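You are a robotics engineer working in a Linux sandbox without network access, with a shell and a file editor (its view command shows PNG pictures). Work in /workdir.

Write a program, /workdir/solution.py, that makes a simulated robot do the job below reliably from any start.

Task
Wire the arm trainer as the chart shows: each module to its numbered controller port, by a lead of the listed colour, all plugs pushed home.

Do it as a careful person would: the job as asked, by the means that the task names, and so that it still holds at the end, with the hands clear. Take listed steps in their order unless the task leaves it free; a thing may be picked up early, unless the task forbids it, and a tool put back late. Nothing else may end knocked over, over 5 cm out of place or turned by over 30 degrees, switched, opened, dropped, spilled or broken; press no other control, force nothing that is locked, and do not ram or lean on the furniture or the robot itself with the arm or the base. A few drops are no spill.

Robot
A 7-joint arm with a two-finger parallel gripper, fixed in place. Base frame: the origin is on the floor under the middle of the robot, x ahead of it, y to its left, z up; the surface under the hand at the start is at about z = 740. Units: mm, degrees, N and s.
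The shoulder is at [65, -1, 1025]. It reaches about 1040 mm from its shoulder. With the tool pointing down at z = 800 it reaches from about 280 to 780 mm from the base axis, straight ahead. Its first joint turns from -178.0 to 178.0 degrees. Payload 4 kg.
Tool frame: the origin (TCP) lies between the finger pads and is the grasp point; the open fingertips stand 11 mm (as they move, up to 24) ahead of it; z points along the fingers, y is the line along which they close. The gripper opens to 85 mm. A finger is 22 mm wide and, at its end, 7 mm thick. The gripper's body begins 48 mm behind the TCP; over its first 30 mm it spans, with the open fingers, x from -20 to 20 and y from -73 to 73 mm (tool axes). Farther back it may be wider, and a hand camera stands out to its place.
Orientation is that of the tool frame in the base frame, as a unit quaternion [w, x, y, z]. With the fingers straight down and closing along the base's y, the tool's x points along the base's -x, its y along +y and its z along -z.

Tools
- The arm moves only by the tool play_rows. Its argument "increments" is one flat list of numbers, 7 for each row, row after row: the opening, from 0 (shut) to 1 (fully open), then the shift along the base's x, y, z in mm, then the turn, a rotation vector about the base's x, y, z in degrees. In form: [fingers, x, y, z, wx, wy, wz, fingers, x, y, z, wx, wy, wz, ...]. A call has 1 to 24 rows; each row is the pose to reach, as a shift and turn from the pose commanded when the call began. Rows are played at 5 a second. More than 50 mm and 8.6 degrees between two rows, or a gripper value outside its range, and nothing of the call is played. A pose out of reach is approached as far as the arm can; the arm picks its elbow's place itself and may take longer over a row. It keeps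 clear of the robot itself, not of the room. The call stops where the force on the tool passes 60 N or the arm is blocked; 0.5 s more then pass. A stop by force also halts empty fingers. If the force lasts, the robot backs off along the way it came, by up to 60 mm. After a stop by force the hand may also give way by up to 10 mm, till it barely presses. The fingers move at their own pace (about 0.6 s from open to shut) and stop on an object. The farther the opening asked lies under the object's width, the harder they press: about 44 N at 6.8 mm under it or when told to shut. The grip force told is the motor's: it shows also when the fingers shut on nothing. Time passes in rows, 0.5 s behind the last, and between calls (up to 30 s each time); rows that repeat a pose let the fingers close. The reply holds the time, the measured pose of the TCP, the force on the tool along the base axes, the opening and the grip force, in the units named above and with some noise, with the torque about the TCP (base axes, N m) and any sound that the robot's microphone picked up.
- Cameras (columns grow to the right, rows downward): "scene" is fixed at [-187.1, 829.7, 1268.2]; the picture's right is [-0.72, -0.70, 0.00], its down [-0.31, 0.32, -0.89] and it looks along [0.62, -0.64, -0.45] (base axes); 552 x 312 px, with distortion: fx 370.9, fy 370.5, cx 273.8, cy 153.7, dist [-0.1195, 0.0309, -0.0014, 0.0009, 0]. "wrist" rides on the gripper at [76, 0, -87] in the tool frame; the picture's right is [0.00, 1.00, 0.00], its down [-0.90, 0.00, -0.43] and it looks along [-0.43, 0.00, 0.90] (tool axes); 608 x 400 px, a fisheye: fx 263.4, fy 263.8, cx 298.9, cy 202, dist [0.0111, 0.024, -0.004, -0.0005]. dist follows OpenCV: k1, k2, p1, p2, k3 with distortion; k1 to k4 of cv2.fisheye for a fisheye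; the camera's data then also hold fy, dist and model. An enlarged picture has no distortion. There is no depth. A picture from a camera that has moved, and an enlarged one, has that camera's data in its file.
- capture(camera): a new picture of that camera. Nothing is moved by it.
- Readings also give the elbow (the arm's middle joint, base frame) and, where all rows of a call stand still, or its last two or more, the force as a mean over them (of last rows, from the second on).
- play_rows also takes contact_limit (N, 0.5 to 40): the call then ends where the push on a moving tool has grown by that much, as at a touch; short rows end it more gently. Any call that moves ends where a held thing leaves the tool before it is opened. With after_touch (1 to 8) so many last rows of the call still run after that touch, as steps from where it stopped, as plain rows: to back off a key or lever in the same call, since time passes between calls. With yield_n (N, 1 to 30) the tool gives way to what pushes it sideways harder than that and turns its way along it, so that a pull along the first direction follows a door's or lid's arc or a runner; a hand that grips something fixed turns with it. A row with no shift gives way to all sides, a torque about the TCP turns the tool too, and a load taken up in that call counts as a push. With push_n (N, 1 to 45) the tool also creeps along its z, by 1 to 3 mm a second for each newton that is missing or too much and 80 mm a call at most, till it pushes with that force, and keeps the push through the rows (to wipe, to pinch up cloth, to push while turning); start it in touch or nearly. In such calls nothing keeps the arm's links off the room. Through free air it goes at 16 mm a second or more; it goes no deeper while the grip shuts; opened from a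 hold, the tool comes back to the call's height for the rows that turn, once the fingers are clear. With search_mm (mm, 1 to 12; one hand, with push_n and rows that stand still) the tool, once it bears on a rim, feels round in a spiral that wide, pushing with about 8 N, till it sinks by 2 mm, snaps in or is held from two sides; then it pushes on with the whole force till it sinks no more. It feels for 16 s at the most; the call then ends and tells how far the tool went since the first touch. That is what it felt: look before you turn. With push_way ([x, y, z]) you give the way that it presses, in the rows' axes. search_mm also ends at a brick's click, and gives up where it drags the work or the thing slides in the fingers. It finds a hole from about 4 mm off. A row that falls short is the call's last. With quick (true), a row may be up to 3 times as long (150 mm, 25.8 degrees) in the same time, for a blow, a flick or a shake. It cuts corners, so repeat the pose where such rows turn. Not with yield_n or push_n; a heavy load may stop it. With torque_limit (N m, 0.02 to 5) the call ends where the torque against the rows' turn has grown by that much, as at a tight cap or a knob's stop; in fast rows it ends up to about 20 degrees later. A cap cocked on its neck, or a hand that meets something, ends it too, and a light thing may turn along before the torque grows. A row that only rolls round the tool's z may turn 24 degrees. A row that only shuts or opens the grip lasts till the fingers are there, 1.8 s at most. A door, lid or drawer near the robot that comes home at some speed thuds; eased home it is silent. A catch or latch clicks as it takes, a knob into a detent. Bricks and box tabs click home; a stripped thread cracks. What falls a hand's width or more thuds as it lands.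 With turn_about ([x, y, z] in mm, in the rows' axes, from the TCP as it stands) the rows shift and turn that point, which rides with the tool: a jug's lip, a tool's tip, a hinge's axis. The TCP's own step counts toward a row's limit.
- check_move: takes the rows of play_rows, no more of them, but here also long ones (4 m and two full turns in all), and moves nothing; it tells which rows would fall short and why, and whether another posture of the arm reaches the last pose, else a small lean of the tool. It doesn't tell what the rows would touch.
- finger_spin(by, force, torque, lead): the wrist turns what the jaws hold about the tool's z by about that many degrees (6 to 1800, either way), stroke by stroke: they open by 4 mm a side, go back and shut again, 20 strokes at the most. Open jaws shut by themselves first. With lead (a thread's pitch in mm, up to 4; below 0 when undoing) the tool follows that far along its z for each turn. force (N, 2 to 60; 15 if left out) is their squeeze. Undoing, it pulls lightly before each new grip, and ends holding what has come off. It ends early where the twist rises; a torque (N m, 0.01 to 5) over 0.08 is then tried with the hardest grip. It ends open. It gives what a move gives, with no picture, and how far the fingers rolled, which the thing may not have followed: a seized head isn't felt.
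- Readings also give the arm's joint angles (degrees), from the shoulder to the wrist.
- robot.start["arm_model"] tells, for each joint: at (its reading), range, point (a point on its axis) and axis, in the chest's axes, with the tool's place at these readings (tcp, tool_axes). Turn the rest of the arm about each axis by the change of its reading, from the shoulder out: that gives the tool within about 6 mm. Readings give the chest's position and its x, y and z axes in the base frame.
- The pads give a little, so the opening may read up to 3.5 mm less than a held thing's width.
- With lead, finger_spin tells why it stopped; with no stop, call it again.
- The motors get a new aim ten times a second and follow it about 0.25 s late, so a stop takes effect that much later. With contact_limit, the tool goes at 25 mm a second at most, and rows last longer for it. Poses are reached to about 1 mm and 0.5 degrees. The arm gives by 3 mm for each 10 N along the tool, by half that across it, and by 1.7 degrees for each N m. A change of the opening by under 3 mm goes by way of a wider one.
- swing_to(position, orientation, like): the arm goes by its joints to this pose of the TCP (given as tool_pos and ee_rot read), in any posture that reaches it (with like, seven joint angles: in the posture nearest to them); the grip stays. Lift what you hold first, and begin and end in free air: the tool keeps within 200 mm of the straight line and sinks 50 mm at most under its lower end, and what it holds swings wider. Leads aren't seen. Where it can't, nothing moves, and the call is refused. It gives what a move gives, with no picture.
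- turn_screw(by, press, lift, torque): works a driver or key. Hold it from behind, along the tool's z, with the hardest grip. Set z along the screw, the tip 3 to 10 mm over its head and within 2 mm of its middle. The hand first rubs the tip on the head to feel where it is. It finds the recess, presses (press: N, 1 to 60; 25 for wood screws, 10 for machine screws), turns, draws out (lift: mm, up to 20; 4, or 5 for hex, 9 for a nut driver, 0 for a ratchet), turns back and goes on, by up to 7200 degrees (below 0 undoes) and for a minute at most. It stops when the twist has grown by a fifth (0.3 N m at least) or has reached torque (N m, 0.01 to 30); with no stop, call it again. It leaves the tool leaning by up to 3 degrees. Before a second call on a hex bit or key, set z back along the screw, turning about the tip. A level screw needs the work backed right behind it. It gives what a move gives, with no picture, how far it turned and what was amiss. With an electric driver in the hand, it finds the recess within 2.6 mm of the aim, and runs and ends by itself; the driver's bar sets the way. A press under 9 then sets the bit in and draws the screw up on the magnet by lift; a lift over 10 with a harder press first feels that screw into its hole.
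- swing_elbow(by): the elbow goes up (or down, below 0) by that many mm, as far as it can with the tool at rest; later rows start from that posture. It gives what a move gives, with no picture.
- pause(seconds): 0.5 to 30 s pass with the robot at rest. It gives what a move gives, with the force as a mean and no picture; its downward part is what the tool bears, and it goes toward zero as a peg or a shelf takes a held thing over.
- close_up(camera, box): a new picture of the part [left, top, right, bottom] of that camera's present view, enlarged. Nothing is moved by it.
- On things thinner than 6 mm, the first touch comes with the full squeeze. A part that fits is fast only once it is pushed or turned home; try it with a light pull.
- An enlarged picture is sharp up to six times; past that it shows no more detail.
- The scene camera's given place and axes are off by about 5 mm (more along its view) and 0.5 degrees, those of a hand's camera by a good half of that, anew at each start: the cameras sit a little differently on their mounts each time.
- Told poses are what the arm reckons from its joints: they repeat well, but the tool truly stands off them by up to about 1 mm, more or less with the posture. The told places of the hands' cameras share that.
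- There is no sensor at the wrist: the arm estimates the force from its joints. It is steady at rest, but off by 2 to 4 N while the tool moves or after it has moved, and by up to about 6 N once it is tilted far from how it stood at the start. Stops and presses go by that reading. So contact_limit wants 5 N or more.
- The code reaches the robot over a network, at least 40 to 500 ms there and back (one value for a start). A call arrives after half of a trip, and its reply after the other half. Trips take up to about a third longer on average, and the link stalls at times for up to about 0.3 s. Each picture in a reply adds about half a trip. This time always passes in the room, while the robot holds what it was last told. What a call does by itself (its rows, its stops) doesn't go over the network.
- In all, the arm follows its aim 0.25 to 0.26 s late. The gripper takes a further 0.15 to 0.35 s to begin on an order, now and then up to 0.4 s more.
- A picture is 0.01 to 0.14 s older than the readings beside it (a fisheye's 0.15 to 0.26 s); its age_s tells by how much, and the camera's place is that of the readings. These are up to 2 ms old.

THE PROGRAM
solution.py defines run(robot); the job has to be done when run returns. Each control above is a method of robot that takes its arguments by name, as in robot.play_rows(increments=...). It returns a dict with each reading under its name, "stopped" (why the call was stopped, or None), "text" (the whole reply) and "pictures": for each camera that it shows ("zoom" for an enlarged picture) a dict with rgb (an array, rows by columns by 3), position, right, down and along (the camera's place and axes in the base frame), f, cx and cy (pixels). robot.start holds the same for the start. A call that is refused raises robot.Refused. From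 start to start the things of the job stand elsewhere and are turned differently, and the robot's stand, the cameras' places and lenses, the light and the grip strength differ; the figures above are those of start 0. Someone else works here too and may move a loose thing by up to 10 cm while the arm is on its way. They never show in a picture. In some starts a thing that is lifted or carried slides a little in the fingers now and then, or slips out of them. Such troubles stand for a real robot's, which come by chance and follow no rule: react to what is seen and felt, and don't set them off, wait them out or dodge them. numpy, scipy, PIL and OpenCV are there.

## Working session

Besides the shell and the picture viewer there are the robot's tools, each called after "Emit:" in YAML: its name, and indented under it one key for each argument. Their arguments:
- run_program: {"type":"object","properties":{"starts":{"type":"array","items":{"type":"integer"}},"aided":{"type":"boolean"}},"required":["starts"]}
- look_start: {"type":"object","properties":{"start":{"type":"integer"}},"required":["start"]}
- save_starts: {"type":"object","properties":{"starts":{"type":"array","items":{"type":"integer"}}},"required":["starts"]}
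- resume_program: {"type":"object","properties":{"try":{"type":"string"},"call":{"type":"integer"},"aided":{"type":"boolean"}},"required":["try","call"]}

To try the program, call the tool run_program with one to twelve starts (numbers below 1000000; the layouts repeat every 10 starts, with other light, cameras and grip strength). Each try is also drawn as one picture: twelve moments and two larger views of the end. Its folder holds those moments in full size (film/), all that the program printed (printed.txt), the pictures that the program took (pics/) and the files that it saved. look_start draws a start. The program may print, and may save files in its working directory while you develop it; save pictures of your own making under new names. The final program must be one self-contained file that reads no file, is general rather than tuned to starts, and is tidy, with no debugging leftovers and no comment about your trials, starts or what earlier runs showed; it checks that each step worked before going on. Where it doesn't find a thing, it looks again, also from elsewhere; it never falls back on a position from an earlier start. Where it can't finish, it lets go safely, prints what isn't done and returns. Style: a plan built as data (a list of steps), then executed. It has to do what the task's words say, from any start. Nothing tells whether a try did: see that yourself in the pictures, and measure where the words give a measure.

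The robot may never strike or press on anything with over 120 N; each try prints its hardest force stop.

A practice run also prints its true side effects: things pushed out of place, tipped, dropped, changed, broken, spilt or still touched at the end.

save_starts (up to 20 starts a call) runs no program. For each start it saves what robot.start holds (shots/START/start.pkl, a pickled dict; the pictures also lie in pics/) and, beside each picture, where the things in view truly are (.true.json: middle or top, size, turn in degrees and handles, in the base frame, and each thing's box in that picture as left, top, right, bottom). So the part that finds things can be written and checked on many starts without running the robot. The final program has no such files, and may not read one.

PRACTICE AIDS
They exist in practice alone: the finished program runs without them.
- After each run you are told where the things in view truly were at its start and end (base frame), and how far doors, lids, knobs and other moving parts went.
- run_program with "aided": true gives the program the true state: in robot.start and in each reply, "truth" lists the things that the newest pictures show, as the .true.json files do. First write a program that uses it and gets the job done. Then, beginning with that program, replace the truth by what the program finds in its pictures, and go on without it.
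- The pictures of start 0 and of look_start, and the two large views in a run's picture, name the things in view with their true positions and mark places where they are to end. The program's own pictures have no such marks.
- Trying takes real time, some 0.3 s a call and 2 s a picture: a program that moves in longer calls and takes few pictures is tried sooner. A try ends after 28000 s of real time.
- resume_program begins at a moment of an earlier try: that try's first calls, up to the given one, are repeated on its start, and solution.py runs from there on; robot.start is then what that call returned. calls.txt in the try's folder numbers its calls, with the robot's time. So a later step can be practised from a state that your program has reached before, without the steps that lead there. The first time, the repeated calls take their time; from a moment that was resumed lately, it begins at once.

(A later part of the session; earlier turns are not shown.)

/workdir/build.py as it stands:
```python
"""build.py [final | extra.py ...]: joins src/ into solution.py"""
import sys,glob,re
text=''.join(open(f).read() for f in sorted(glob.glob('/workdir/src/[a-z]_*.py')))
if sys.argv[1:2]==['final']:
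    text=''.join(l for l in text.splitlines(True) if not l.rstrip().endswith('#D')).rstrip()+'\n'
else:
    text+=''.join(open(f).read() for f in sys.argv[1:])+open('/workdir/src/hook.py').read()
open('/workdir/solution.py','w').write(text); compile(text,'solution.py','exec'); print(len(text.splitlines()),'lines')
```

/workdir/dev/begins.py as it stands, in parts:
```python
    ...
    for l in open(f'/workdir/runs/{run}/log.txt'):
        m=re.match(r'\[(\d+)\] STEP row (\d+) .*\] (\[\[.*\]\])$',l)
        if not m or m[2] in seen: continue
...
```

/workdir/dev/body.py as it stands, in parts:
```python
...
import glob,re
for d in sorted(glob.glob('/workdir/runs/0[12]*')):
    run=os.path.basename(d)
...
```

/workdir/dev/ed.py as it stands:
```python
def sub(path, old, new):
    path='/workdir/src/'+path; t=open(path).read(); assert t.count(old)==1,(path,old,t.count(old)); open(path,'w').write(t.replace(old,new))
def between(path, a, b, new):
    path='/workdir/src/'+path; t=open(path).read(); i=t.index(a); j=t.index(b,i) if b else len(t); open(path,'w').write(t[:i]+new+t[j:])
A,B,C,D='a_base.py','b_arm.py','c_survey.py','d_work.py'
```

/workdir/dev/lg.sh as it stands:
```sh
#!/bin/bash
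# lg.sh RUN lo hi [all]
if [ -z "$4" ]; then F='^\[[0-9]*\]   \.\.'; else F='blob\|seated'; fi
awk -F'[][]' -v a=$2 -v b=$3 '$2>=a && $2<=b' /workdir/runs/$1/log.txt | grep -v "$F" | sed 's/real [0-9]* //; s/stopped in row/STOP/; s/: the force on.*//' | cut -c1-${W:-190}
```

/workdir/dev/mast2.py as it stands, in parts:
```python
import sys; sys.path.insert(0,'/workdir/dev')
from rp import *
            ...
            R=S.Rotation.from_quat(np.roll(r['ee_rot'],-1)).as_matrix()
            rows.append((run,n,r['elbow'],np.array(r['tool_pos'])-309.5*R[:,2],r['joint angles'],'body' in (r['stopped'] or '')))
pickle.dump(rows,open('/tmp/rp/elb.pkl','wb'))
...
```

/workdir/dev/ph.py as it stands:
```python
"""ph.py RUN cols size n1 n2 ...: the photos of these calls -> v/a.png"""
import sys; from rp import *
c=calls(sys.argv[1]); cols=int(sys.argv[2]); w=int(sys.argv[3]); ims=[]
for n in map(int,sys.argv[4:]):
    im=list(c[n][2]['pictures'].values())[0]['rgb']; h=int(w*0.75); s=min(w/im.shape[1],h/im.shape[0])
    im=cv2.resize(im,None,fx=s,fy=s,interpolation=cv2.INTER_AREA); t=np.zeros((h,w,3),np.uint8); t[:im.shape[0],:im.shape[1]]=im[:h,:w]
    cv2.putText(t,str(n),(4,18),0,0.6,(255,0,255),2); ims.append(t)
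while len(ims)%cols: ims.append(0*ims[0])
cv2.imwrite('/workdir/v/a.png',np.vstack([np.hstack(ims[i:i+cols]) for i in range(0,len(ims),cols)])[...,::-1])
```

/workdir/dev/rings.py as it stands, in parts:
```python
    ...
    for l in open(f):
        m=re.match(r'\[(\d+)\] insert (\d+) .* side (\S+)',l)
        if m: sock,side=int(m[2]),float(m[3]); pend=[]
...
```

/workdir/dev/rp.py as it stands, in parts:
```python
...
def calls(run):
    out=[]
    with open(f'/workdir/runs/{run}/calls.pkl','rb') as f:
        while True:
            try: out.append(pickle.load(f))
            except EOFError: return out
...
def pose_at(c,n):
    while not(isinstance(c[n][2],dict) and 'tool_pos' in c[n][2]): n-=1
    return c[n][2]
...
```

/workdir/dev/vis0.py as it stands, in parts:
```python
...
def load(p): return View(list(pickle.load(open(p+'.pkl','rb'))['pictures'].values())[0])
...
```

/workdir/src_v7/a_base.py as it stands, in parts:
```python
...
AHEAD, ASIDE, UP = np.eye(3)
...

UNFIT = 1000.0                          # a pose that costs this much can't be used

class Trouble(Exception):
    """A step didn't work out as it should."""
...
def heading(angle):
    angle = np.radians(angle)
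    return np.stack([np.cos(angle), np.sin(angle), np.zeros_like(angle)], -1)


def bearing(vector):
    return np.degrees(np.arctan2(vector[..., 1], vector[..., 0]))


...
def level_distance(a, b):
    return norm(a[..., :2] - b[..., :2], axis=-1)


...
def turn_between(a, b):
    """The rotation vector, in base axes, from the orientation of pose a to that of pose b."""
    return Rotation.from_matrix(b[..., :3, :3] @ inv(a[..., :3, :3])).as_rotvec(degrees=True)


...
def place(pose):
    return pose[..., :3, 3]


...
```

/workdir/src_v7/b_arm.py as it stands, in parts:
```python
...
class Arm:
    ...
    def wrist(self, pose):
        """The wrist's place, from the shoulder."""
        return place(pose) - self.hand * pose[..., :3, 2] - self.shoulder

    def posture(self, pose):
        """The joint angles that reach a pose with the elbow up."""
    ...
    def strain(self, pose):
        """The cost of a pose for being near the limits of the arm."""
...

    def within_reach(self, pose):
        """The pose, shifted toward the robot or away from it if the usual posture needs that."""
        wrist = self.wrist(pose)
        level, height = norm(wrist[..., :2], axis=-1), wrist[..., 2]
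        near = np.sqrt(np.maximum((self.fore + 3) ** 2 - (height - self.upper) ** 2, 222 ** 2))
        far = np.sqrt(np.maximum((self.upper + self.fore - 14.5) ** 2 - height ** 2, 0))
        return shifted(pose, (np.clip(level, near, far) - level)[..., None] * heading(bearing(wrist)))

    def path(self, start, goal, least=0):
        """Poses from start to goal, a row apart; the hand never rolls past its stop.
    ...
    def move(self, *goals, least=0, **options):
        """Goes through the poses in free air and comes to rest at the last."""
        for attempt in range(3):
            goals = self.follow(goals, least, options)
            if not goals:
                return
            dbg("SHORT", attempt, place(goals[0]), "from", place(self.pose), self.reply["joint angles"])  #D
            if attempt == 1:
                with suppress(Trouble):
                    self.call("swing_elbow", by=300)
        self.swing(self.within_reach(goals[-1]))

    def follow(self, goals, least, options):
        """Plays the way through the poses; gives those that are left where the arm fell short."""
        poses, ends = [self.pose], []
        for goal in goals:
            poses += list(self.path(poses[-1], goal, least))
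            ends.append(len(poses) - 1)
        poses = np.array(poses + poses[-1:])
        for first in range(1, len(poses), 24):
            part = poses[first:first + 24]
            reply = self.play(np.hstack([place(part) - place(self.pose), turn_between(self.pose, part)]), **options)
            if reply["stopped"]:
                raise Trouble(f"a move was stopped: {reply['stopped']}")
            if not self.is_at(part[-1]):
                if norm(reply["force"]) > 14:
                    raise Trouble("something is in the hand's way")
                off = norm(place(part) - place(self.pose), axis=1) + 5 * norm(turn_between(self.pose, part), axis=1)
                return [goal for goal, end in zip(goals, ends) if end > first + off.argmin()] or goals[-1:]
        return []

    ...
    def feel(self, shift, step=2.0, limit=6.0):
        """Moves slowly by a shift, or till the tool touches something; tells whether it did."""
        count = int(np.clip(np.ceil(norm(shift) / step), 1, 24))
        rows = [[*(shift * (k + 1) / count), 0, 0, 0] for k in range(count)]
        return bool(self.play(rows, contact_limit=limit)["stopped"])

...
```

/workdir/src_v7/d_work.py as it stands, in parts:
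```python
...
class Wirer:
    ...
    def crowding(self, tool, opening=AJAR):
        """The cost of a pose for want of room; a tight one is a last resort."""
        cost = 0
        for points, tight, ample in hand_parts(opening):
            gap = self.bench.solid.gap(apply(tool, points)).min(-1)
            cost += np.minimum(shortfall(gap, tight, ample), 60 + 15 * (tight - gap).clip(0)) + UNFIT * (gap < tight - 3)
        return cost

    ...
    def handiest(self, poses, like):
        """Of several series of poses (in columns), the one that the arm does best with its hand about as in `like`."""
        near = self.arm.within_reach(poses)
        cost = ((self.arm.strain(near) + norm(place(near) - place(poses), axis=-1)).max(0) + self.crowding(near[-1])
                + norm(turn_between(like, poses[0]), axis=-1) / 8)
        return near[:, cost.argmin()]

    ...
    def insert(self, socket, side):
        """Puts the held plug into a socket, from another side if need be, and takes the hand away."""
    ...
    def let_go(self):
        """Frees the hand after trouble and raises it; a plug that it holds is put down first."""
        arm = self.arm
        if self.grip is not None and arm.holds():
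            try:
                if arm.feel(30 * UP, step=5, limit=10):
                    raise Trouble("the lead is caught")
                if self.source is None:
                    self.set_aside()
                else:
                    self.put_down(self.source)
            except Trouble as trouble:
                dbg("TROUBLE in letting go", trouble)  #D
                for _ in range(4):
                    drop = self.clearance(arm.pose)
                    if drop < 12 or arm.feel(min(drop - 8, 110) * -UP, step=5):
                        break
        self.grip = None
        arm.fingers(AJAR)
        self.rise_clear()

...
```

View /workdir/v/a.png

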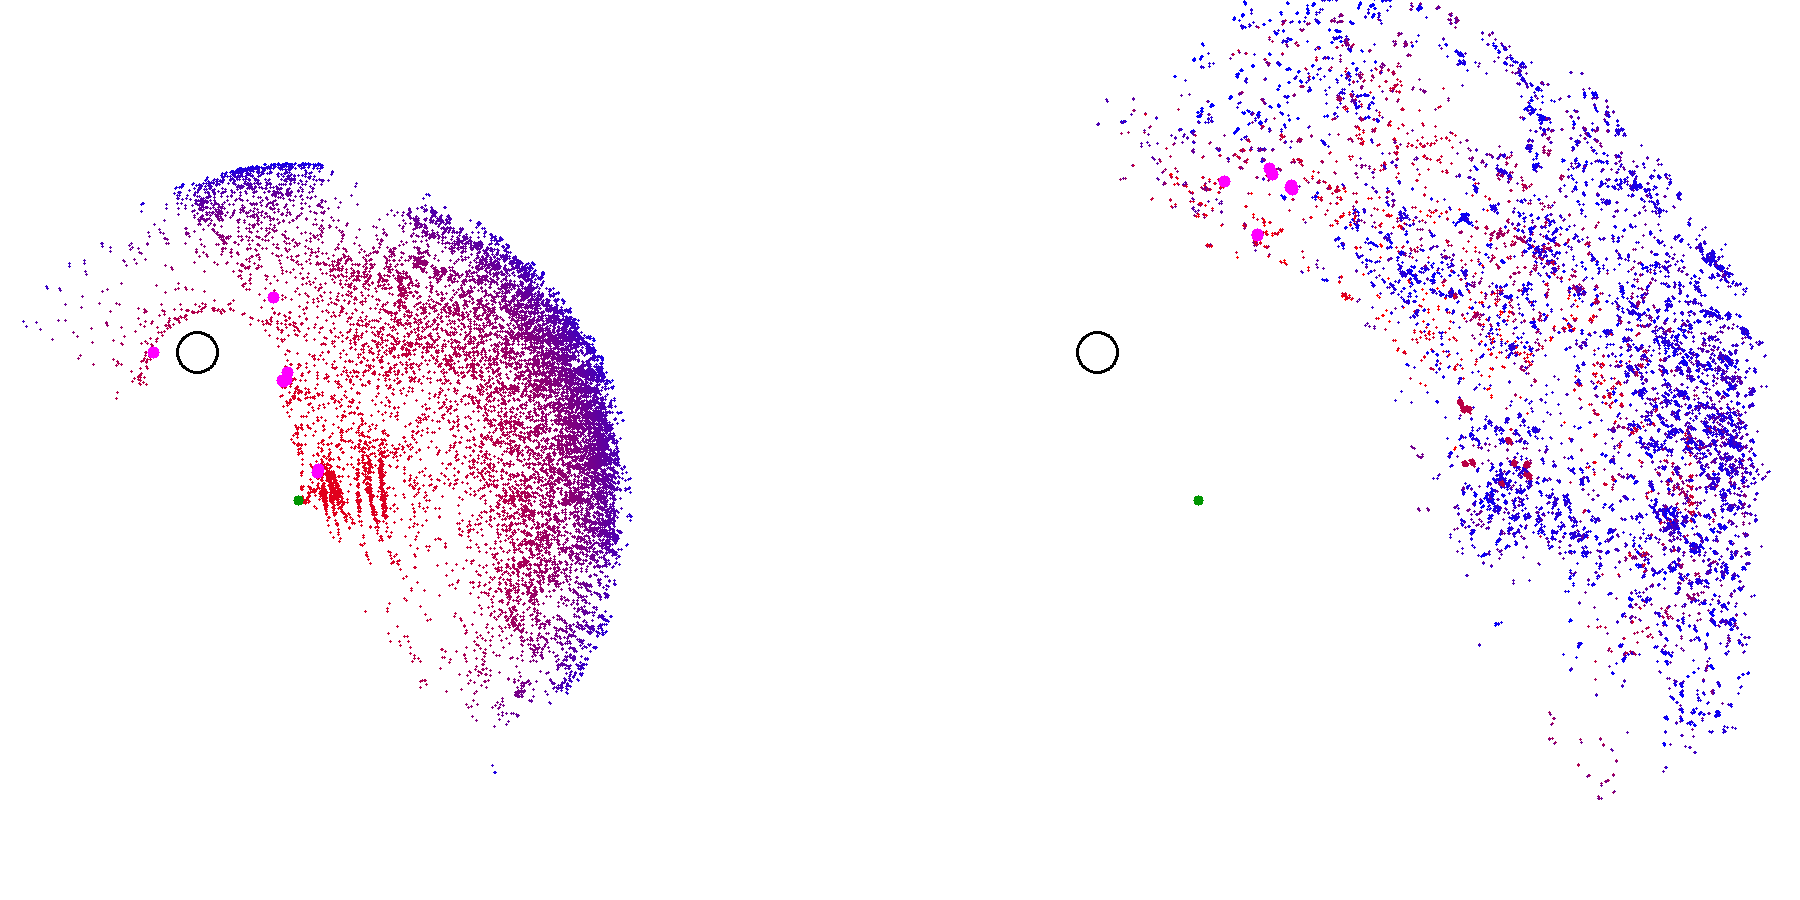

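```bash
cd /workdir && cat > dev/body3.py <<'E'
import sys; sys.path.insert(0,'/workdir/dev')
from rp import *
import glob
rows=pickle.load(open('/tmp/rp/elb.pkl','rb'))
W=np.array([r[3] for r in rows])-[60,0,1025]; E=np.array([r[2] for r in rows]); bad=np.array([r[5] for r in rows])
span=norm(W,axis=1); u,f=420.7,314.4
el=np.arccos(np.clip((span**2-u*u-f*f)/(2*u*f),-1,1)); sh=np.arccos(W[:,2]/span)-np.arctan2(f*np.sin(el),u+f*np.cos(el))
P=np.array([-55-60,175,0]); h=S.heading(S.bearing(W))
r=np.clip(h@P,u*np.sin(sh),norm(W[:,:2],axis=1)); d=norm(h*r[:,None]-P,axis=1)
n=np.array([r[1] for r in rows])
print(np.histogram(d[n>3],[0,110,130,150,160,170,180,190,200,220,1000]))
for i in np.flatnonzero((d<172)&(n>3)|bad): print(rows[i][0],rows[i][1],'d',d[i].round(),'W',W[i].round(),'bear',S.bearing(W[i]).round(),'E',E[i].round(),'q3',rows[i][4][2],'BAD' if bad[i] else '')
E
python dev/body3.py | awk 'NR<3 || /BAD/ || NR%3==0' | head -70; cat > dev/se.py <<'E'
import sys; sys.path.insert(0,'/workdir/dev')
from rp import *
import glob
k=0
for d in sorted(glob.glob('/workdir/runs/0[12]*'))[::-1]:
    run=os.path.basename(d)
    if not os.path.exists(d+'/calls.pkl') or 'swing_elbow' not in open(d+'/calls.txt').read(): continue
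    c=calls(run)
    for n,(name,args,r) in enumerate(c):
        if name=='swing_elbow':
            p=pose_at(c,n-1)
            if isinstance(r,dict): print(run,n,'dt',round(r['t']-p['t'],1),np.round(np.subtract(r['tool_pos'],p['tool_pos']),1),np.round(p['joint angles']),np.round(r['joint angles']),r['text'].split('\n')[0][:100])
            else: print(run,n,r)
            k+=1
    if k>10: break
E
python dev/se.py
```

```text
(array([   79,   136,    84,    93,    80,   102,    92,   222,   345, 15551]), array([   0,  110,  130,  150,  160,  170,  180,  190,  200,  220, 1000]))
024_start60 32 d 139.0 W [ 62. 449. 238.] bear 82.0 E [ -87.  229. 1346.] q3 72.4 
024_start60 33 d 138.0 W [ 62. 450. 375.] bear 82.0 E [ -92.  226. 1346.] q3 90.1 
024_start60 252 d 154.0 W [ 79. 501. 237.] bear 81.0 E [ 124.  211. 1383.] q3 -10.4 
024_start60 334 d 101.0 W [-113.  498.  129.] bear 103.0 E [-231.  244. 1206.] q3 81.1 
024_start60 351 d 151.0 W [ 93. 406. 227.] bear 77.0 E [  47.  159. 1414.] q3 27.1 BAD
024_start60 352 d 160.0 W [117. 393. 242.] bear 73.0 E [  45.  151. 1417.] q3 33.4 BAD
024_start60 353 d 161.0 W [118. 388. 243.] bear 73.0 E [  42.  148. 1418.] q3 35.8 BAD
024_start60 354 d 160.0 W [116. 390. 242.] bear 73.0 E [  41.  149. 1418.] q3 35.8 BAD
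024_start60 355 d 160.0 W [116. 390. 242.] bear 73.0 E [  41.  149. 1418.] q3 35.8 BAD
024_start60 357 d 160.0 W [116. 390. 247.] bear 73.0 E [  42.  146. 1419.] q3 35.5 
024_start60 535 d 116.0 W [  3. 370. 431.] bear 90.0 E [  85.   57. 1441.] q3 -21.1 
024_start61 33 d 143.0 W [ 79. 468. 323.] bear 80.0 E [ -72.  234. 1349.] q3 78.3 
024_start61 285 d 108.0 W [-25. 488. 238.] bear 93.0 E [-106.  218. 1344.] q3 63.8 
024_start61 342 d 92.0 W [-61. 443. 159.] bear 98.0 E [ 104.  221. 1380.] q3 -26.1 
024_start61 359 d 137.0 W [ 55. 415. 369.] bear 82.0 E [  47.  110. 1431.] q3 23.5 
024_start62 32 d 159.0 W [117. 422. 242.] bear 74.0 E [ -61.  236. 1352.] q3 74.7 
024_start62 249 d 146.0 W [ 69. 472. 216.] bear 82.0 E [ 159.  194. 1385.] q3 -26.7 
024_start62 384 d 143.0 W [ 58. 340. 239.] bear 80.0 E [  59.   84. 1437.] q3 16.7 
024_start62 457 d 109.0 W [-14. 392. 433.] bear 92.0 E [  59.   78. 1438.] q3 4.1 
024_start62 544 d 104.0 W [-25. 395. 232.] bear 94.0 E [-167.  168. 1337.] q3 87.0 
024_start62 601 d 169.0 W [ 38. 423.  47.] bear 85.0 E [ 170.  264. 1333.] q3 -23.7 
024_start62 617 d 167.0 W [143. 404. 499.] bear 71.0 E [  70.  139. 1422.] q3 31.1 
024_start63 298 d 121.0 W [ 13. 374. 159.] bear 88.0 E [ 177.  164. 1395.] q3 -43.2 
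024_start63 373 d 116.0 W [-28. 453. 128.] bear 93.0 E [-167.  246. 1280.] q3 71.1 
024_start63 466 d 151.0 W [ 73. 320. 431.] bear 77.0 E [  65.   14. 1445.] q3 17.9 
024_start63 655 d 154.0 W [ 84. 334. 525.] bear 76.0 E [  95.   44. 1442.] q3 -22.7 
024_start63 674 d 112.0 W [ -6. 373. 426.] bear 91.0 E [-147.  148. 1361.] q3 108.6 
024_start63 771 d 121.0 W [ 14. 388. 248.] bear 88.0 E [  42.  117. 1429.] q3 17.6 
024_start64 33 d 144.0 W [ 73. 403. 316.] bear 80.0 E [-114.  210. 1345.] q3 94.0 
024_start64 316 d 115.0 W [ -7. 435. 159.] bear 91.0 E [ 131.  206. 1385.] q3 -26.5 
024_start64 333 d 97.0 W [-41. 413. 266.] bear 96.0 E [-215.  205. 1269.] q3 102.8 
024_start64 650 d 164.0 W [ 88. 544. 375.] bear 81.0 E [  41.  251. 1362.] q3 35.4 
024_start65 82 d 164.0 W [125. 448. 241.] bear 74.0 E [ -44.  250. 1347.] q3 69.3 
024_start65 246 d 151.0 W [ 94. 438. 238.] bear 78.0 E [ 170.  156. 1400.] q3 -31.4 
024_start65 313 d 113.0 W [ -6. 436. 191.] bear 91.0 E [ 117.  187. 1397.] q3 -22.8 
024_start65 329 d 73.0 W [-93. 402. 183.] bear 103.0 E [-280.  217. 1146.] q3 109.7 
024_start65 380 d 122.0 W [ 12. 317. 238.] bear 88.0 E [  66.   58. 1442.] q3 1.9 
024_start66 32 d 152.0 W [ 98. 413. 319.] bear 77.0 E [-117.  268. 1297.] q3 102.9 
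024_start66 419 d 148.0 W [ 83. 425. 216.] bear 79.0 E [ 130.  160. 1408.] q3 -15.0 
024_start66 487 d 121.0 W [-17. 457. 130.] bear 92.0 E [ -78.  237. 1344.] q3 46.5 
024_start66 558 d 160.0 W [100. 334. 432.] bear 73.0 E [  66.   35. 1444.] q3 18.0 
024_start66 797 d 129.0 W [ 29. 361. 160.] bear 85.0 E [ 149.  148. 1409.] q3 -31.8 
024_start67 245 d 128.0 W [ 29. 373. 158.] bear 86.0 E [ 153.  158. 1403.] q3 -32.2 
024_start67 320 d 122.0 W [ -5. 460. 154.] bear 91.0 E [-178.  263. 1251.] q3 82.1 
024_start67 493 d 129.0 W [ 34. 398. 249.] bear 85.0 E [-121.  184. 1357.] q3 83.5 
024_start67 494 d 129.0 W [ 34. 398. 249.] bear 85.0 E [-121.  184. 1357.] q3 83.5 BAD
024_start67 495 d 129.0 W [ 34. 398. 249.] bear 85.0 E [-121.  184. 1357.] q3 83.5 BAD
024_start67 496 d 132.0 W [ 33. 398. 139.] bear 85.0 E [-132.  238. 1314.] q3 73.4 
024_start67 513 d 151.0 W [ 81. 352. 281.] bear 77.0 E [  54.   81. 1438.] q3 26.1 
024_start67 569 d 156.0 W [ 87. 332. 382.] bear 75.0 E [  84.   27. 1444.] q3 -19.9 
024_start67 655 d 158.0 W [ 94. 331. 532.] bear 74.0 E [ 129.   41. 1438.] q3 -51.7 
024_start67 675 d 101.0 W [-29. 369. 393.] bear 94.0 E [-166.  134. 1354.] q3 108.3 
024_start68 83 d 165.0 W [125. 451. 241.] bear 74.0 E [ -25.  238. 1361.] q3 62.1 
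024_start68 259 d 92.0 W [-59. 467. 286.] bear 97.0 E [-130.  184. 1353.] q3 72.9 
024_start68 318 d 129.0 W [ 33. 455. 215.] bear 86.0 E [ 142.  185. 1394.] q3 -26.6 
024_start68 383 d 124.0 W [ 17. 318. 432.] bear 87.0 E [  65.    4. 1446.] q3 5.4 
024_start69 33 d 164.0 W [133. 402. 368.] bear 72.0 E [ -69.  234. 1351.] q3 95.0 
024_start69 85 d 143.0 W [ 54. 509. 263.] bear 84.0 E [ -89.  270. 1312.] q3 74.6 
024_start69 261 d 92.0 W [-66. 483. 223.] bear 98.0 E [-161.  216. 1311.] q3 74.3 
024_start69 318 d 84.0 W [-125.  470.  129.] bear 105.0 E [-198.  214. 1280.] q3 66.3 
024_start69 321 d 164.0 W [-94. 473. -28.] bear 101.0 E [-206.  286. 1182.] q3 56.6 
024_start69 336 d 152.0 W [105. 454. 389.] bear 77.0 E [  65.  156. 1416.] q3 21.5 
024_start69 520 d 167.0 W [108. 299. 525.] bear 70.0 E [  94.   13. 1444.] q3 -43.5 
024_start69 594 d 167.0 W [105. 297. 382.] bear 71.0 E [  75.   -2. 1445.] q3 -49.8 
018_start40 33 d 138.0 W [ 63. 450. 375.] bear 82.0 E [  51.  145. 1420.] q3 20.9 
018_start40 240 d 155.0 W [ 81. 500. 238.] bear 81.0 E [ 133.  210. 1382.] q3 -13.8 
018_start40 303 d 103.0 W [-115.  501.  128.] bear 103.0 E [-211.  241. 1238.] q3 73.2 
018_start40 320 d 139.0 W [ 61. 425. 283.] bear 82.0 E [  41.  142. 1420.] q3 25.3 
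018_start40 368 d 115.0 W [  1. 370. 237.] bear 90.0 E [  70.  105. 1432.] q3 -2.5 
024_start61 623 dt 1.5 [ 0.9 -0.4  0.2] [58. 53. 19. 84. 33. 53. 64.] [53. 52. 10. 83. 41. 57. 59.] t: 1663.0
018_start47 602 dt 0.9 [0.1 0.1 0. ] [-16.  51.  -6. 100. -85.  46. -36.] [-16.  51.  -6. 100. -85.  46. -36.] t: 1369.6
013_start31 129 dt 0.9 [-0.1  0.1  0. ] [-18.  54. -83.  60. -89. -78. 175.] [-18.  54. -82.  60. -90. -77. 175.] t: 260.5
```

```bash
cd /workdir/dev && cat > e40.py <<'E'
from ed import *
sub(A,'''UNFIT = 1000.0 ''','''POST = np.array([-55.0, 175.0, 0.0])    # stands on the robot, beside its arm

UNFIT = 1000.0 ''')
sub(B,'''    def within_reach(self, pose):''','''    def post_gap(self, pose):
        """How far the forearm stays from the post, in the usual posture."""
        way, post = heading(bearing(self.wrist(pose))), POST - self.shoulder
        elbow = self.upper * np.sin(np.radians(self.posture(pose)[1]))
        return level_distance(np.maximum(way @ post, elbow)[..., None] * way, post)

    def within_reach(self, pose):''')
sub(B,'''            if reply["stopped"]:
                raise Trouble(f"a move was stopped''','''            if reply["stopped"] and "near the robot" not in reply["stopped"]:
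                raise Trouble(f"a move was stopped''')
sub(D,'''        cost = ((self.arm.strain(near) + norm(place(near) - place(poses), axis=-1)).max(0) + self.crowding(near[-1])
                + norm(turn_between(like, poses[0]), axis=-1) / 8)
''','''        cost = (self.arm.strain(near) + np.maximum(178 - self.arm.post_gap(near), 0) / 4
                + norm(place(near) - place(poses), axis=-1))
        cost = cost.max(0) + self.crowding(near[-1]) + norm(turn_between(like, poses[0]), axis=-1) / 8
''')
sub(D,'''                if arm.feel(30 * UP, step=5, limit=10):
                    raise''','''                if arm.feel(30 * UP, step=5, limit=10) and "robot" not in arm.reply["stopped"]:
                    raise''')
E
python e40.py; cd ..; python build.py; grep -h "stopped in" runs/024_start6*/calls.txt runs/024_start6*/log.txt | sed 's/.*stopped in row [0-9]*//' | sed 's/[0-9.]\+/N/g' | cut -c1-110 | sort | uniq -c | sort -rn | head; sh dev/lg.sh 024_start60 290 490 | cut -c1-210 | head -90
```

```text
1845 lines
    125 : the force on the tool changed by as much as was asked; the commanded po
    107 : the force on the tool changed by as much as was asked; the commanded pos
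      4 : the arm was blocked (forearm on the robot's body); the commanded pose is
      3 : the arm was blocked (arm near the robot's body); the commanded pose is n
      1 : the force on the tool changed by as much as was asked; the commanded pose now lies on the row's line, as far
      1 : the arm was blocked (forearm on the robot's body); the commanded pose is now the measured one
      1 : the arm was blocked (arm near the robot's body); the commanded pose is now the measured one
[290] push True 13.97 [-7.2, -3.5, 29.7]
[291] relaxed 13.96
[294] height 10 0.21 0.98 felt 0.04
[299] deck [-0.15, 0.5, 0.0] -0.03 marks 558
[301] fit near [-0.68, 0.63, 0.0] [0.0, 0.0, 0.13] 1.15 far [-0.64, 0.59, -0.1] [-1.57, 0.17, 0.02] 1.17
[301] pick green [-350.44, -90.6, -24.0] head -167.87 grasp 12 0.86 0.00 0.00 pitch -0.00
[305] fit near [-0.09, 1.12, 0.16] [-0.04, -1.25, 0.72] 1.06 far [-0.11, 1.21, 0.22] [-0.29, -1.7, 0.93] 1.10
[305] held tip [14.03, -1.46, 45.13] angle 41.51 1.06
[308] insert 3 [-38.0, 21.0, 0.0] side 6.20 cost 0.36 snag [0.0]
[308] way in [0.0, 0.0, 0.0] gap 28.70 28.70 burden 0.00 0.00
[310] fit near [0.11, -1.05, -0.07] [-0.1, -0.05, 0.15] 1.00 far [0.37, -1.05, -0.81] [-0.07, -2.76, 0.11] 1.07
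[310] held tip [14.08, -0.48, 45.25] angle 41.56 1.00
[310] ring [-0.61, 0.89, 0.0] ray [0.02, 0.36, 0.42]
[312] depth 8.20 offset (0.5, 0.0) off [0.35, 0.12, -8.2]
[313] push True 14.09 [-0.8, -1.0, 12.1]
[314] push True 14.18 [-3.3, -3.1, 21.9]
[315] relaxed 14.04
[318] height 3 0.14 0.96 felt -0.04
[323] deck [-0.09, 0.77, 0.0] -0.04 marks 529
[323] STEP row 3 of the chart (orange lead) [[0.0, 21.0, 0.0], [-135.0, 123.0, 0.0]] [[275.0, 162.0, -24.0], [275.0, 124.0, -24.0]]
[325] fit near [-0.08, -1.14, 0.0] [0.0, 0.0, 0.81] 0.98 far [-1.08, -1.39, -1.3] [0.63, 1.87, 0.54] 1.00
[325] pick orange [275.02, 125.23, -24.0] head 179.70 grasp 110 87.39 0.00 2.38 pitch -0.00
[329] lane 4.35
[329] lay at [-266.55, 121.09, -24.0] head 56.21
[331] lay turn 0.00 high 848.10
[334] put at [-397.26, -74.2, -24.0] head -133.79
[339] SWING [449.0, 180.5, 1067.1] from [449.0, 180.5, 1067.1] [87.5, 24.0, 95.2, 100.4, -38.0, 73.7, 58.2]
[343] deck [-0.05, 0.56, 0.0] -0.03 marks 540
[345] fit near [-0.42, 1.16, 0.0] [0.0, 0.0, 0.14] 1.24 far [-0.48, 1.19, 0.14] [0.41, 0.54, 0.16] 1.26
[345] pick orange [-274.97, 108.8, -24.0] head 93.92 grasp 10 -0.22 0.00 0.00 pitch -0.00
[349] fit near [0.22, 1.36, -0.21] [-0.26, 0.29, -0.53] 1.12 far [0.42, 1.36, -1.07] [-0.61, -0.51, -0.56] 1.14
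[349] held tip [13.47, -1.1, 46.36] angle 39.80 1.12
[350] option [0.0, 21.0, 0.0] spot [51.07, -5.15, 6.0] 100.00 side 176.20 drag 0.00 seating 29.85 9.94
[350] option [-135.0, 123.0, 0.0] spot [-357.2, 37.22, -24.0] 7.53 side 6.20 drag 0.00 seating 8.87 1.60
[350] lay at [-357.2, 37.22, -24.0] head -163.80
[351] TROUBLE a move was stopped: STOP 7: the arm was blocked (forearm on the robot's body); the commanded pose is now the measured one
[352] TROUBLE in letting go the lead is caught
[361] deck [0.15, 0.7, 0.0] -0.04 marks 547
[363] fit near [-0.23, 0.54, 0.0] [0.0, 0.0, -0.09] 1.21 far [-0.26, 0.59, 0.1] [1.55, 0.49, -0.06] 1.24
[363] pick orange [-314.74, -46.93, -24.0] head 161.79 grasp 12 9.53 1.81 6.86 pitch -0.00
[367] fit near [2.86, 1.48, 0.05] [-0.65, -1.14, 0.93] 1.04 far [2.99, 1.46, -0.4] [-0.53, -2.38, 0.83] 1.06
[367] held tip [15.89, -1.92, 47.7] angle 41.05 1.04
[368] option [0.0, 21.0, 0.0] spot [50.87, -5.28, 6.0] 99.04 side 176.21 drag 0.00 seating 28.63 4.02
[368] option [-135.0, 123.0, 0.0] spot [-339.72, 3.43, -24.0] 9.61 side 6.21 drag 0.00 seating 13.50 1.60
[368] lay at [-339.72, 3.43, -24.0] head -148.79
[370] lay turn 11.14 high 795.10
[375] insert 11 [-135.0, 123.0, 0.0] side 6.21 cost 12.86 snag [0.0]
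[375] way in [4.17, -23.64, 0.0] gap 0.00 7.30 burden 6.97 0.55
[377] fit near [0.36, -1.41, -0.26] [0.05, 0.04, 0.35] 1.07 far [0.57, -1.42, -1.05] [0.1, -1.12, 0.32] 1.09
[377] held tip [15.94, -0.67, 48.16] angle 41.01 1.07
[377] ring [-1.19, 1.23, 0.0] ray [-0.33, 0.19, 0.69]
[379] depth 8.74 offset (0.5, 0.0) off [-0.3, 0.15, -8.74]
[380] push False 12.79 [-2.6, -4.1, 18.1]
[381] push False 13.32 [-3.8, -6.2, 25.4]
[382] relaxed 13.07
[383] way in [0.0, 0.0, 0.0] gap 0.00 0.00 burden 8.61 8.61
[385] fit near [-0.8, 0.06, 0.18] [-0.05, -0.47, -1.05] 0.92 far [-0.26, -0.08, -1.99] [0.55, -3.79, -0.76] 0.97
[385] held tip [15.72, -0.23, 47.29] angle 41.49 0.92
[385] ring [-1.12, 0.72, 0.0] ray [-0.34, 0.07, 0.56]
[387] depth 8.20 offset (0.5, 0.0) off [0.13, 0.53, -8.2]
[388] push False 12.07 [-3.3, -0.5, 13.8]
[389] push False 12.41 [-3.4, -2.7, 19.8]
[390] relaxed 12.07
[391] way in [15.43, -18.39, 0.0] gap 0.00 5.99 burden 6.58 3.40
[393] SWEEP 307 [0.57, 6.48, 2.0] [0.09, 1.0, 0.0]
[399] fit near [0.22, -0.23, -0.11] [-0.02, -0.01, -0.07] 0.99 far [0.67, -0.24, -1.67] [0.29, -3.24, -0.32] 1.07
[399] held tip [16.03, 0.16, 47.86] angle 44.73 1.07
[399] ring [-1.41, 1.52, 0.0] ray [-0.28, 0.27, 0.81]
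[401] depth 7.86 offset (0.5, 0.0) off [-0.14, -0.08, -7.86]
[402] push False 12.22 [-2.5, -2.0, 15.6]
[403] push True 14.24 [-3.7, -2.8, 20.6]
[404] relaxed 14.31
[407] height 11 1.54 0.77 felt -0.31
[407] PROUD 11
[413] insert 11 [-135.0, 123.0, 0.0] side -33.79 cost 24.41 snag [8.81]
[413] way in [18.39, -15.43, 0.0] gap 0.00 7.30 burden 0.00 0.00
[415] fit near [0.02, -0.21, 0.05] [1.17, 0.08, -0.4] 1.04 far [0.0, -0.24, 0.24] [1.17, 0.4, -0.42] 1.04
[415] held tip [15.84, 0.4, 48.21] angle 44.69 1.04
[415] ring [0.07, 1.72, 0.0] ray [0.19, 0.26, 0.6]
[417] depth 8.56 offset (0.5, 0.0) off [-0.68, 0.26, -8.56]
[418] push False 12.43 [-3.5, -1.8, 14.6]
[419] push True 12.72 [-4.4, -4.5, 22.7]
[420] relaxed 12.34
[423] height 11 1.64 1.09 felt 1.66
[423] PROUD 11
[427] way in [0.0, 0.0, 0.0] gap 0.00 0.00 burden 0.00 0.00
[429] fit near [-0.05, -0.4, 0.04] [-0.44, 0.22, -1.03] 1.07 far [-0.09, -0.36, 0.3] [-0.22, 0.96, -1.14] 1.09
[429] held tip [17.6, 0.88, 48.94] angle 44.67 1.07
[429] ring [0.01, 0.98, 0.0] ray [0.15, 0.22, 0.38]
[431] depth 8.40 offset (0.5, 0.0) off [-0.37, 0.28, -8.4]
```

```bash
cd /workdir && sh dev/lg.sh 024_start60 431 490 | grep -v "fit near\|held tip\|ring" | cut -c1-150; cd dev; python ph.py 024_start60 4 480 377 385 399 407 415 423 429 437 443 451 457 465
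```

```text
[431] depth 8.40 offset (0.5, 0.0) off [-0.37, 0.28, -8.4]
[432] push True 14.19 [-2.0, -4.3, 17.1]
[433] push True 15.30 [-3.9, -5.7, 23.7]
[434] relaxed 15.30
[437] height 11 1.66 1.06 felt -1.30
[437] PROUD 11
[441] way in [-18.39, 15.43, 0.0] gap 0.00 0.00 burden 0.00 0.00
[445] depth 7.94 offset (0.5, 0.0) off [0.03, -0.09, -7.94]
[446] push False 12.64 [-2.2, -3.2, 18.7]
[447] push True 14.09 [-3.2, -2.6, 23.7]
[448] relaxed 14.24
[451] height 11 2.20 1.00 felt -0.24
[451] PROUD 11
[458] insert 11 [-135.0, 123.0, 0.0] side -173.79 cost 4.32 snag [0.0]
[458] way in [-4.17, 23.64, 0.0] gap 0.00 7.30 burden 0.00 0.00
[462] depth 8.42 offset (0.5, 0.0) off [0.14, 0.11, -8.42]
[463] push True 12.91 [-6.3, -6.6, 20.1]
[464] push True 13.19 [-8.1, -8.8, 28.2]
[465] relaxed 12.82
[468] height 11 1.93 0.92 felt 1.18
[468] PROUD 11
[472] way in [0.0, 0.0, 0.0] gap 0.00 0.00 burden 0.00 0.00
[474] NO RING
[476] depth 6.32 offset (0.5, 0.0) off [-0.2, 0.42, -6.32]
[477] push False 12.08 [-5.2, -5.3, 15.5]
[478] push True 13.46 [-7.1, -7.2, 20.4]
[479] relaxed 11.87
[482] height 11 2.54 0.92 felt 2.13
[487] deck [0.21, 1.27, 0.0] -0.07 marks 531
[489] pick orange [-253.67, -32.84, -22.43] head -127.47 grasp 34 52.00 0.00 0.00 pitch 6.19Traceback (most recent call last):
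  File "/workdir/dev/ph.py", line 5, in <module>
    im=list(c[n][2]['pictures'].values())[0]['rgb']; h=int(w*0.75); s=min(w/im.shape[1],h/im.shape[0])
       ~~~~~~~~~~~~~~~~~~~~~~~~~~~~~~~~~~^^^
IndexError: list index out of range
```

View /workdir/v/a.png

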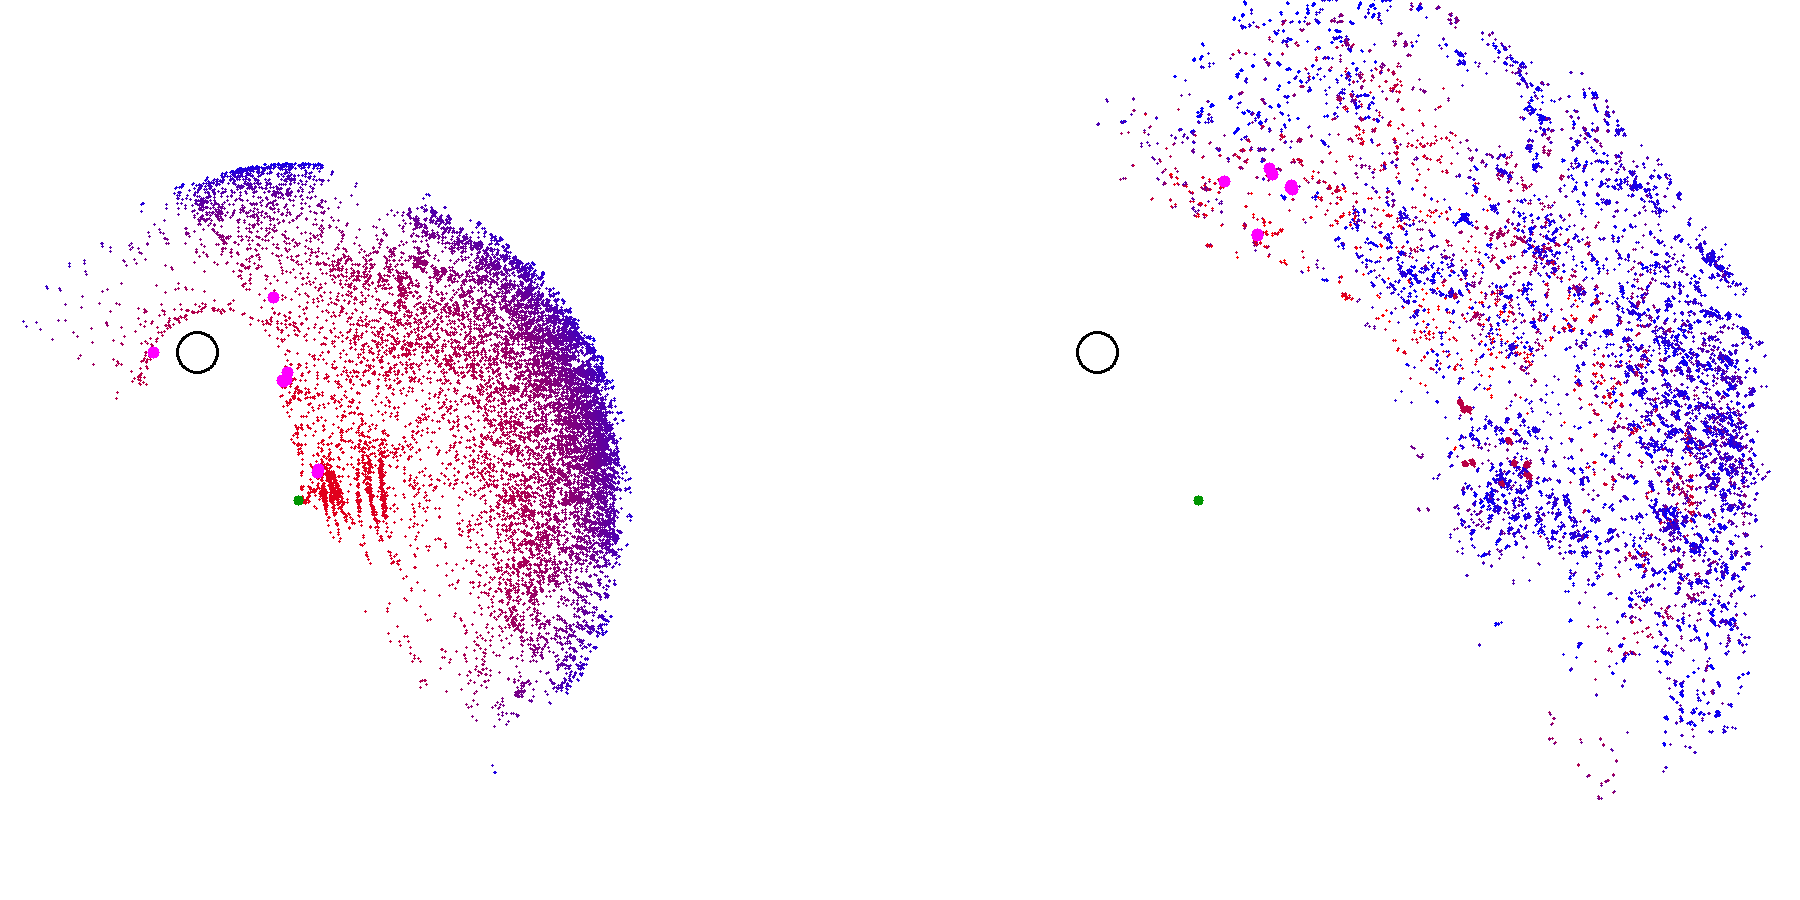

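```bash
cd /workdir/dev; python ph.py 024_start60 4 480 377 385 399 407 415 423 429 437 443 451 460 468 474 482 && python - <<'E'
import cv2,numpy as np
a=cv2.imread('/workdir/v/a.png'); t=[cv2.imread(f'/workdir/runs/024_start60/top{n:04d}.jpg') for n in (361,487)]
print(a.shape,t[0].shape)
H,W=t[0].shape[:2]
c=[cv2.resize(x[int(H*.1):int(H*.6),int(W*.28):int(W*.56)],(480,360)) for x in t]
a[-360:,960:1440]=c[0]; a[-360:,1440:1920]=c[1]; cv2.imwrite('/workdir/v/a.png',a)
E
```

```text
(1440, 1920, 3) (640, 1511, 3)
```

View /workdir/v/a.png

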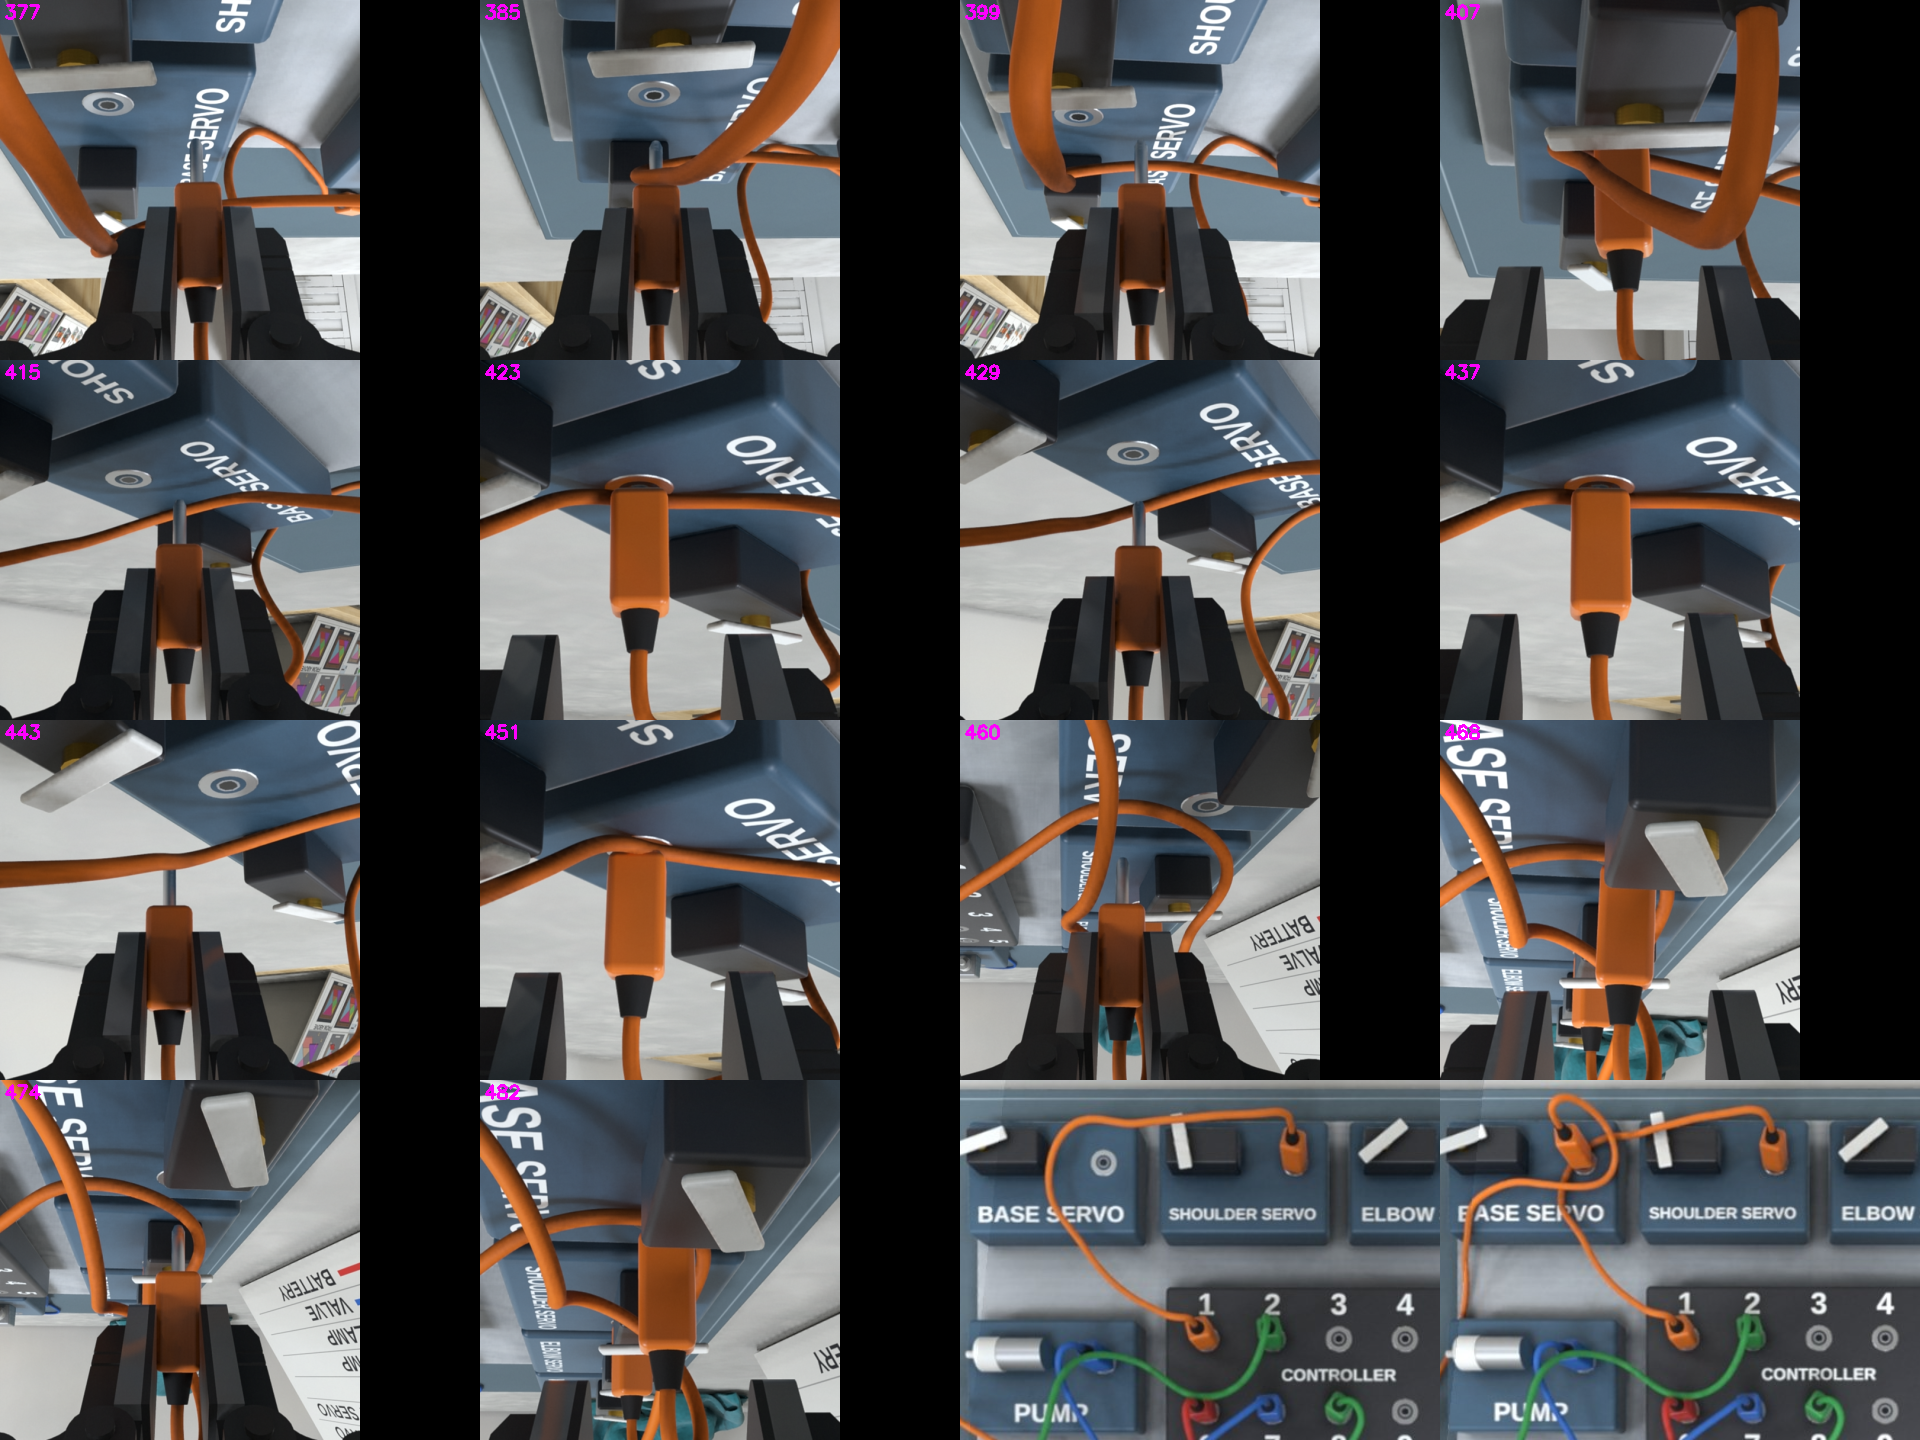

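```bash
cd /workdir/dev; cat > loops.py <<'E'
import sys,re,glob,os,cv2,numpy as np
# usage: loops.py STEPTITLE GLOB... : top crop at the start of that step, with the sides used so far
ims=[]
row=sys.argv[1]; show=[int(x) for x in sys.argv[2].split(',')]; box=[float(x) for x in sys.argv[3].split(',')]
for g in sys.argv[4:]:
  for d in sorted(glob.glob('/workdir/runs/'+g)):
    sides={};order=[];n=None
    for l in open(d+'/log.txt'):
        m=re.match(r'\[(\d+)\] insert (\d+) .* side (\S+)',l)
        if m: sides[int(m[2])]=round(float(m[3])); order=[k for k in order if k!=int(m[2])]+[int(m[2])]
        m=re.match(r'\[(\d+)\] STEP row (\d+) ',l)
        if m and m[2]==row: n=int(m[1]); break
    if n is None: continue
    t=cv2.imread(f'{d}/top{n:04d}.jpg'); H,W=t.shape[:2]
    c=t[int(H*box[2]):int(H*box[3]),int(W*box[0]):int(W*box[1])]; c=cv2.resize(c,(380,int(380*c.shape[0]/c.shape[1])))
    cv2.putText(c,os.path.basename(d)[-2:]+' '+' '.join(f'{k}:{sides[k]}' for k in order if k in show),(3,16),0,0.55,(0,255,255),2); ims.append(c)
while len(ims)%5: ims.append(0*ims[0])
cv2.imwrite('/workdir/v/a.png',np.vstack([np.hstack([cv2.resize(i,ims[0].shape[1::-1]) for i in ims[k:k+5]]) for k in range(0,len(ims),5)]))
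E
ls ../runs | cut -c1-3 | uniq -c | tail -12; python loops.py 3 1,13 .3,.62,.05,.62 '024*' '018*' '02[01]*'
```

```text
      8 013
      2 014
      1 015
      2 016
      1 017
     10 018
      2 019
     10 020
      5 021
      6 022
      2 023
     10 024
```

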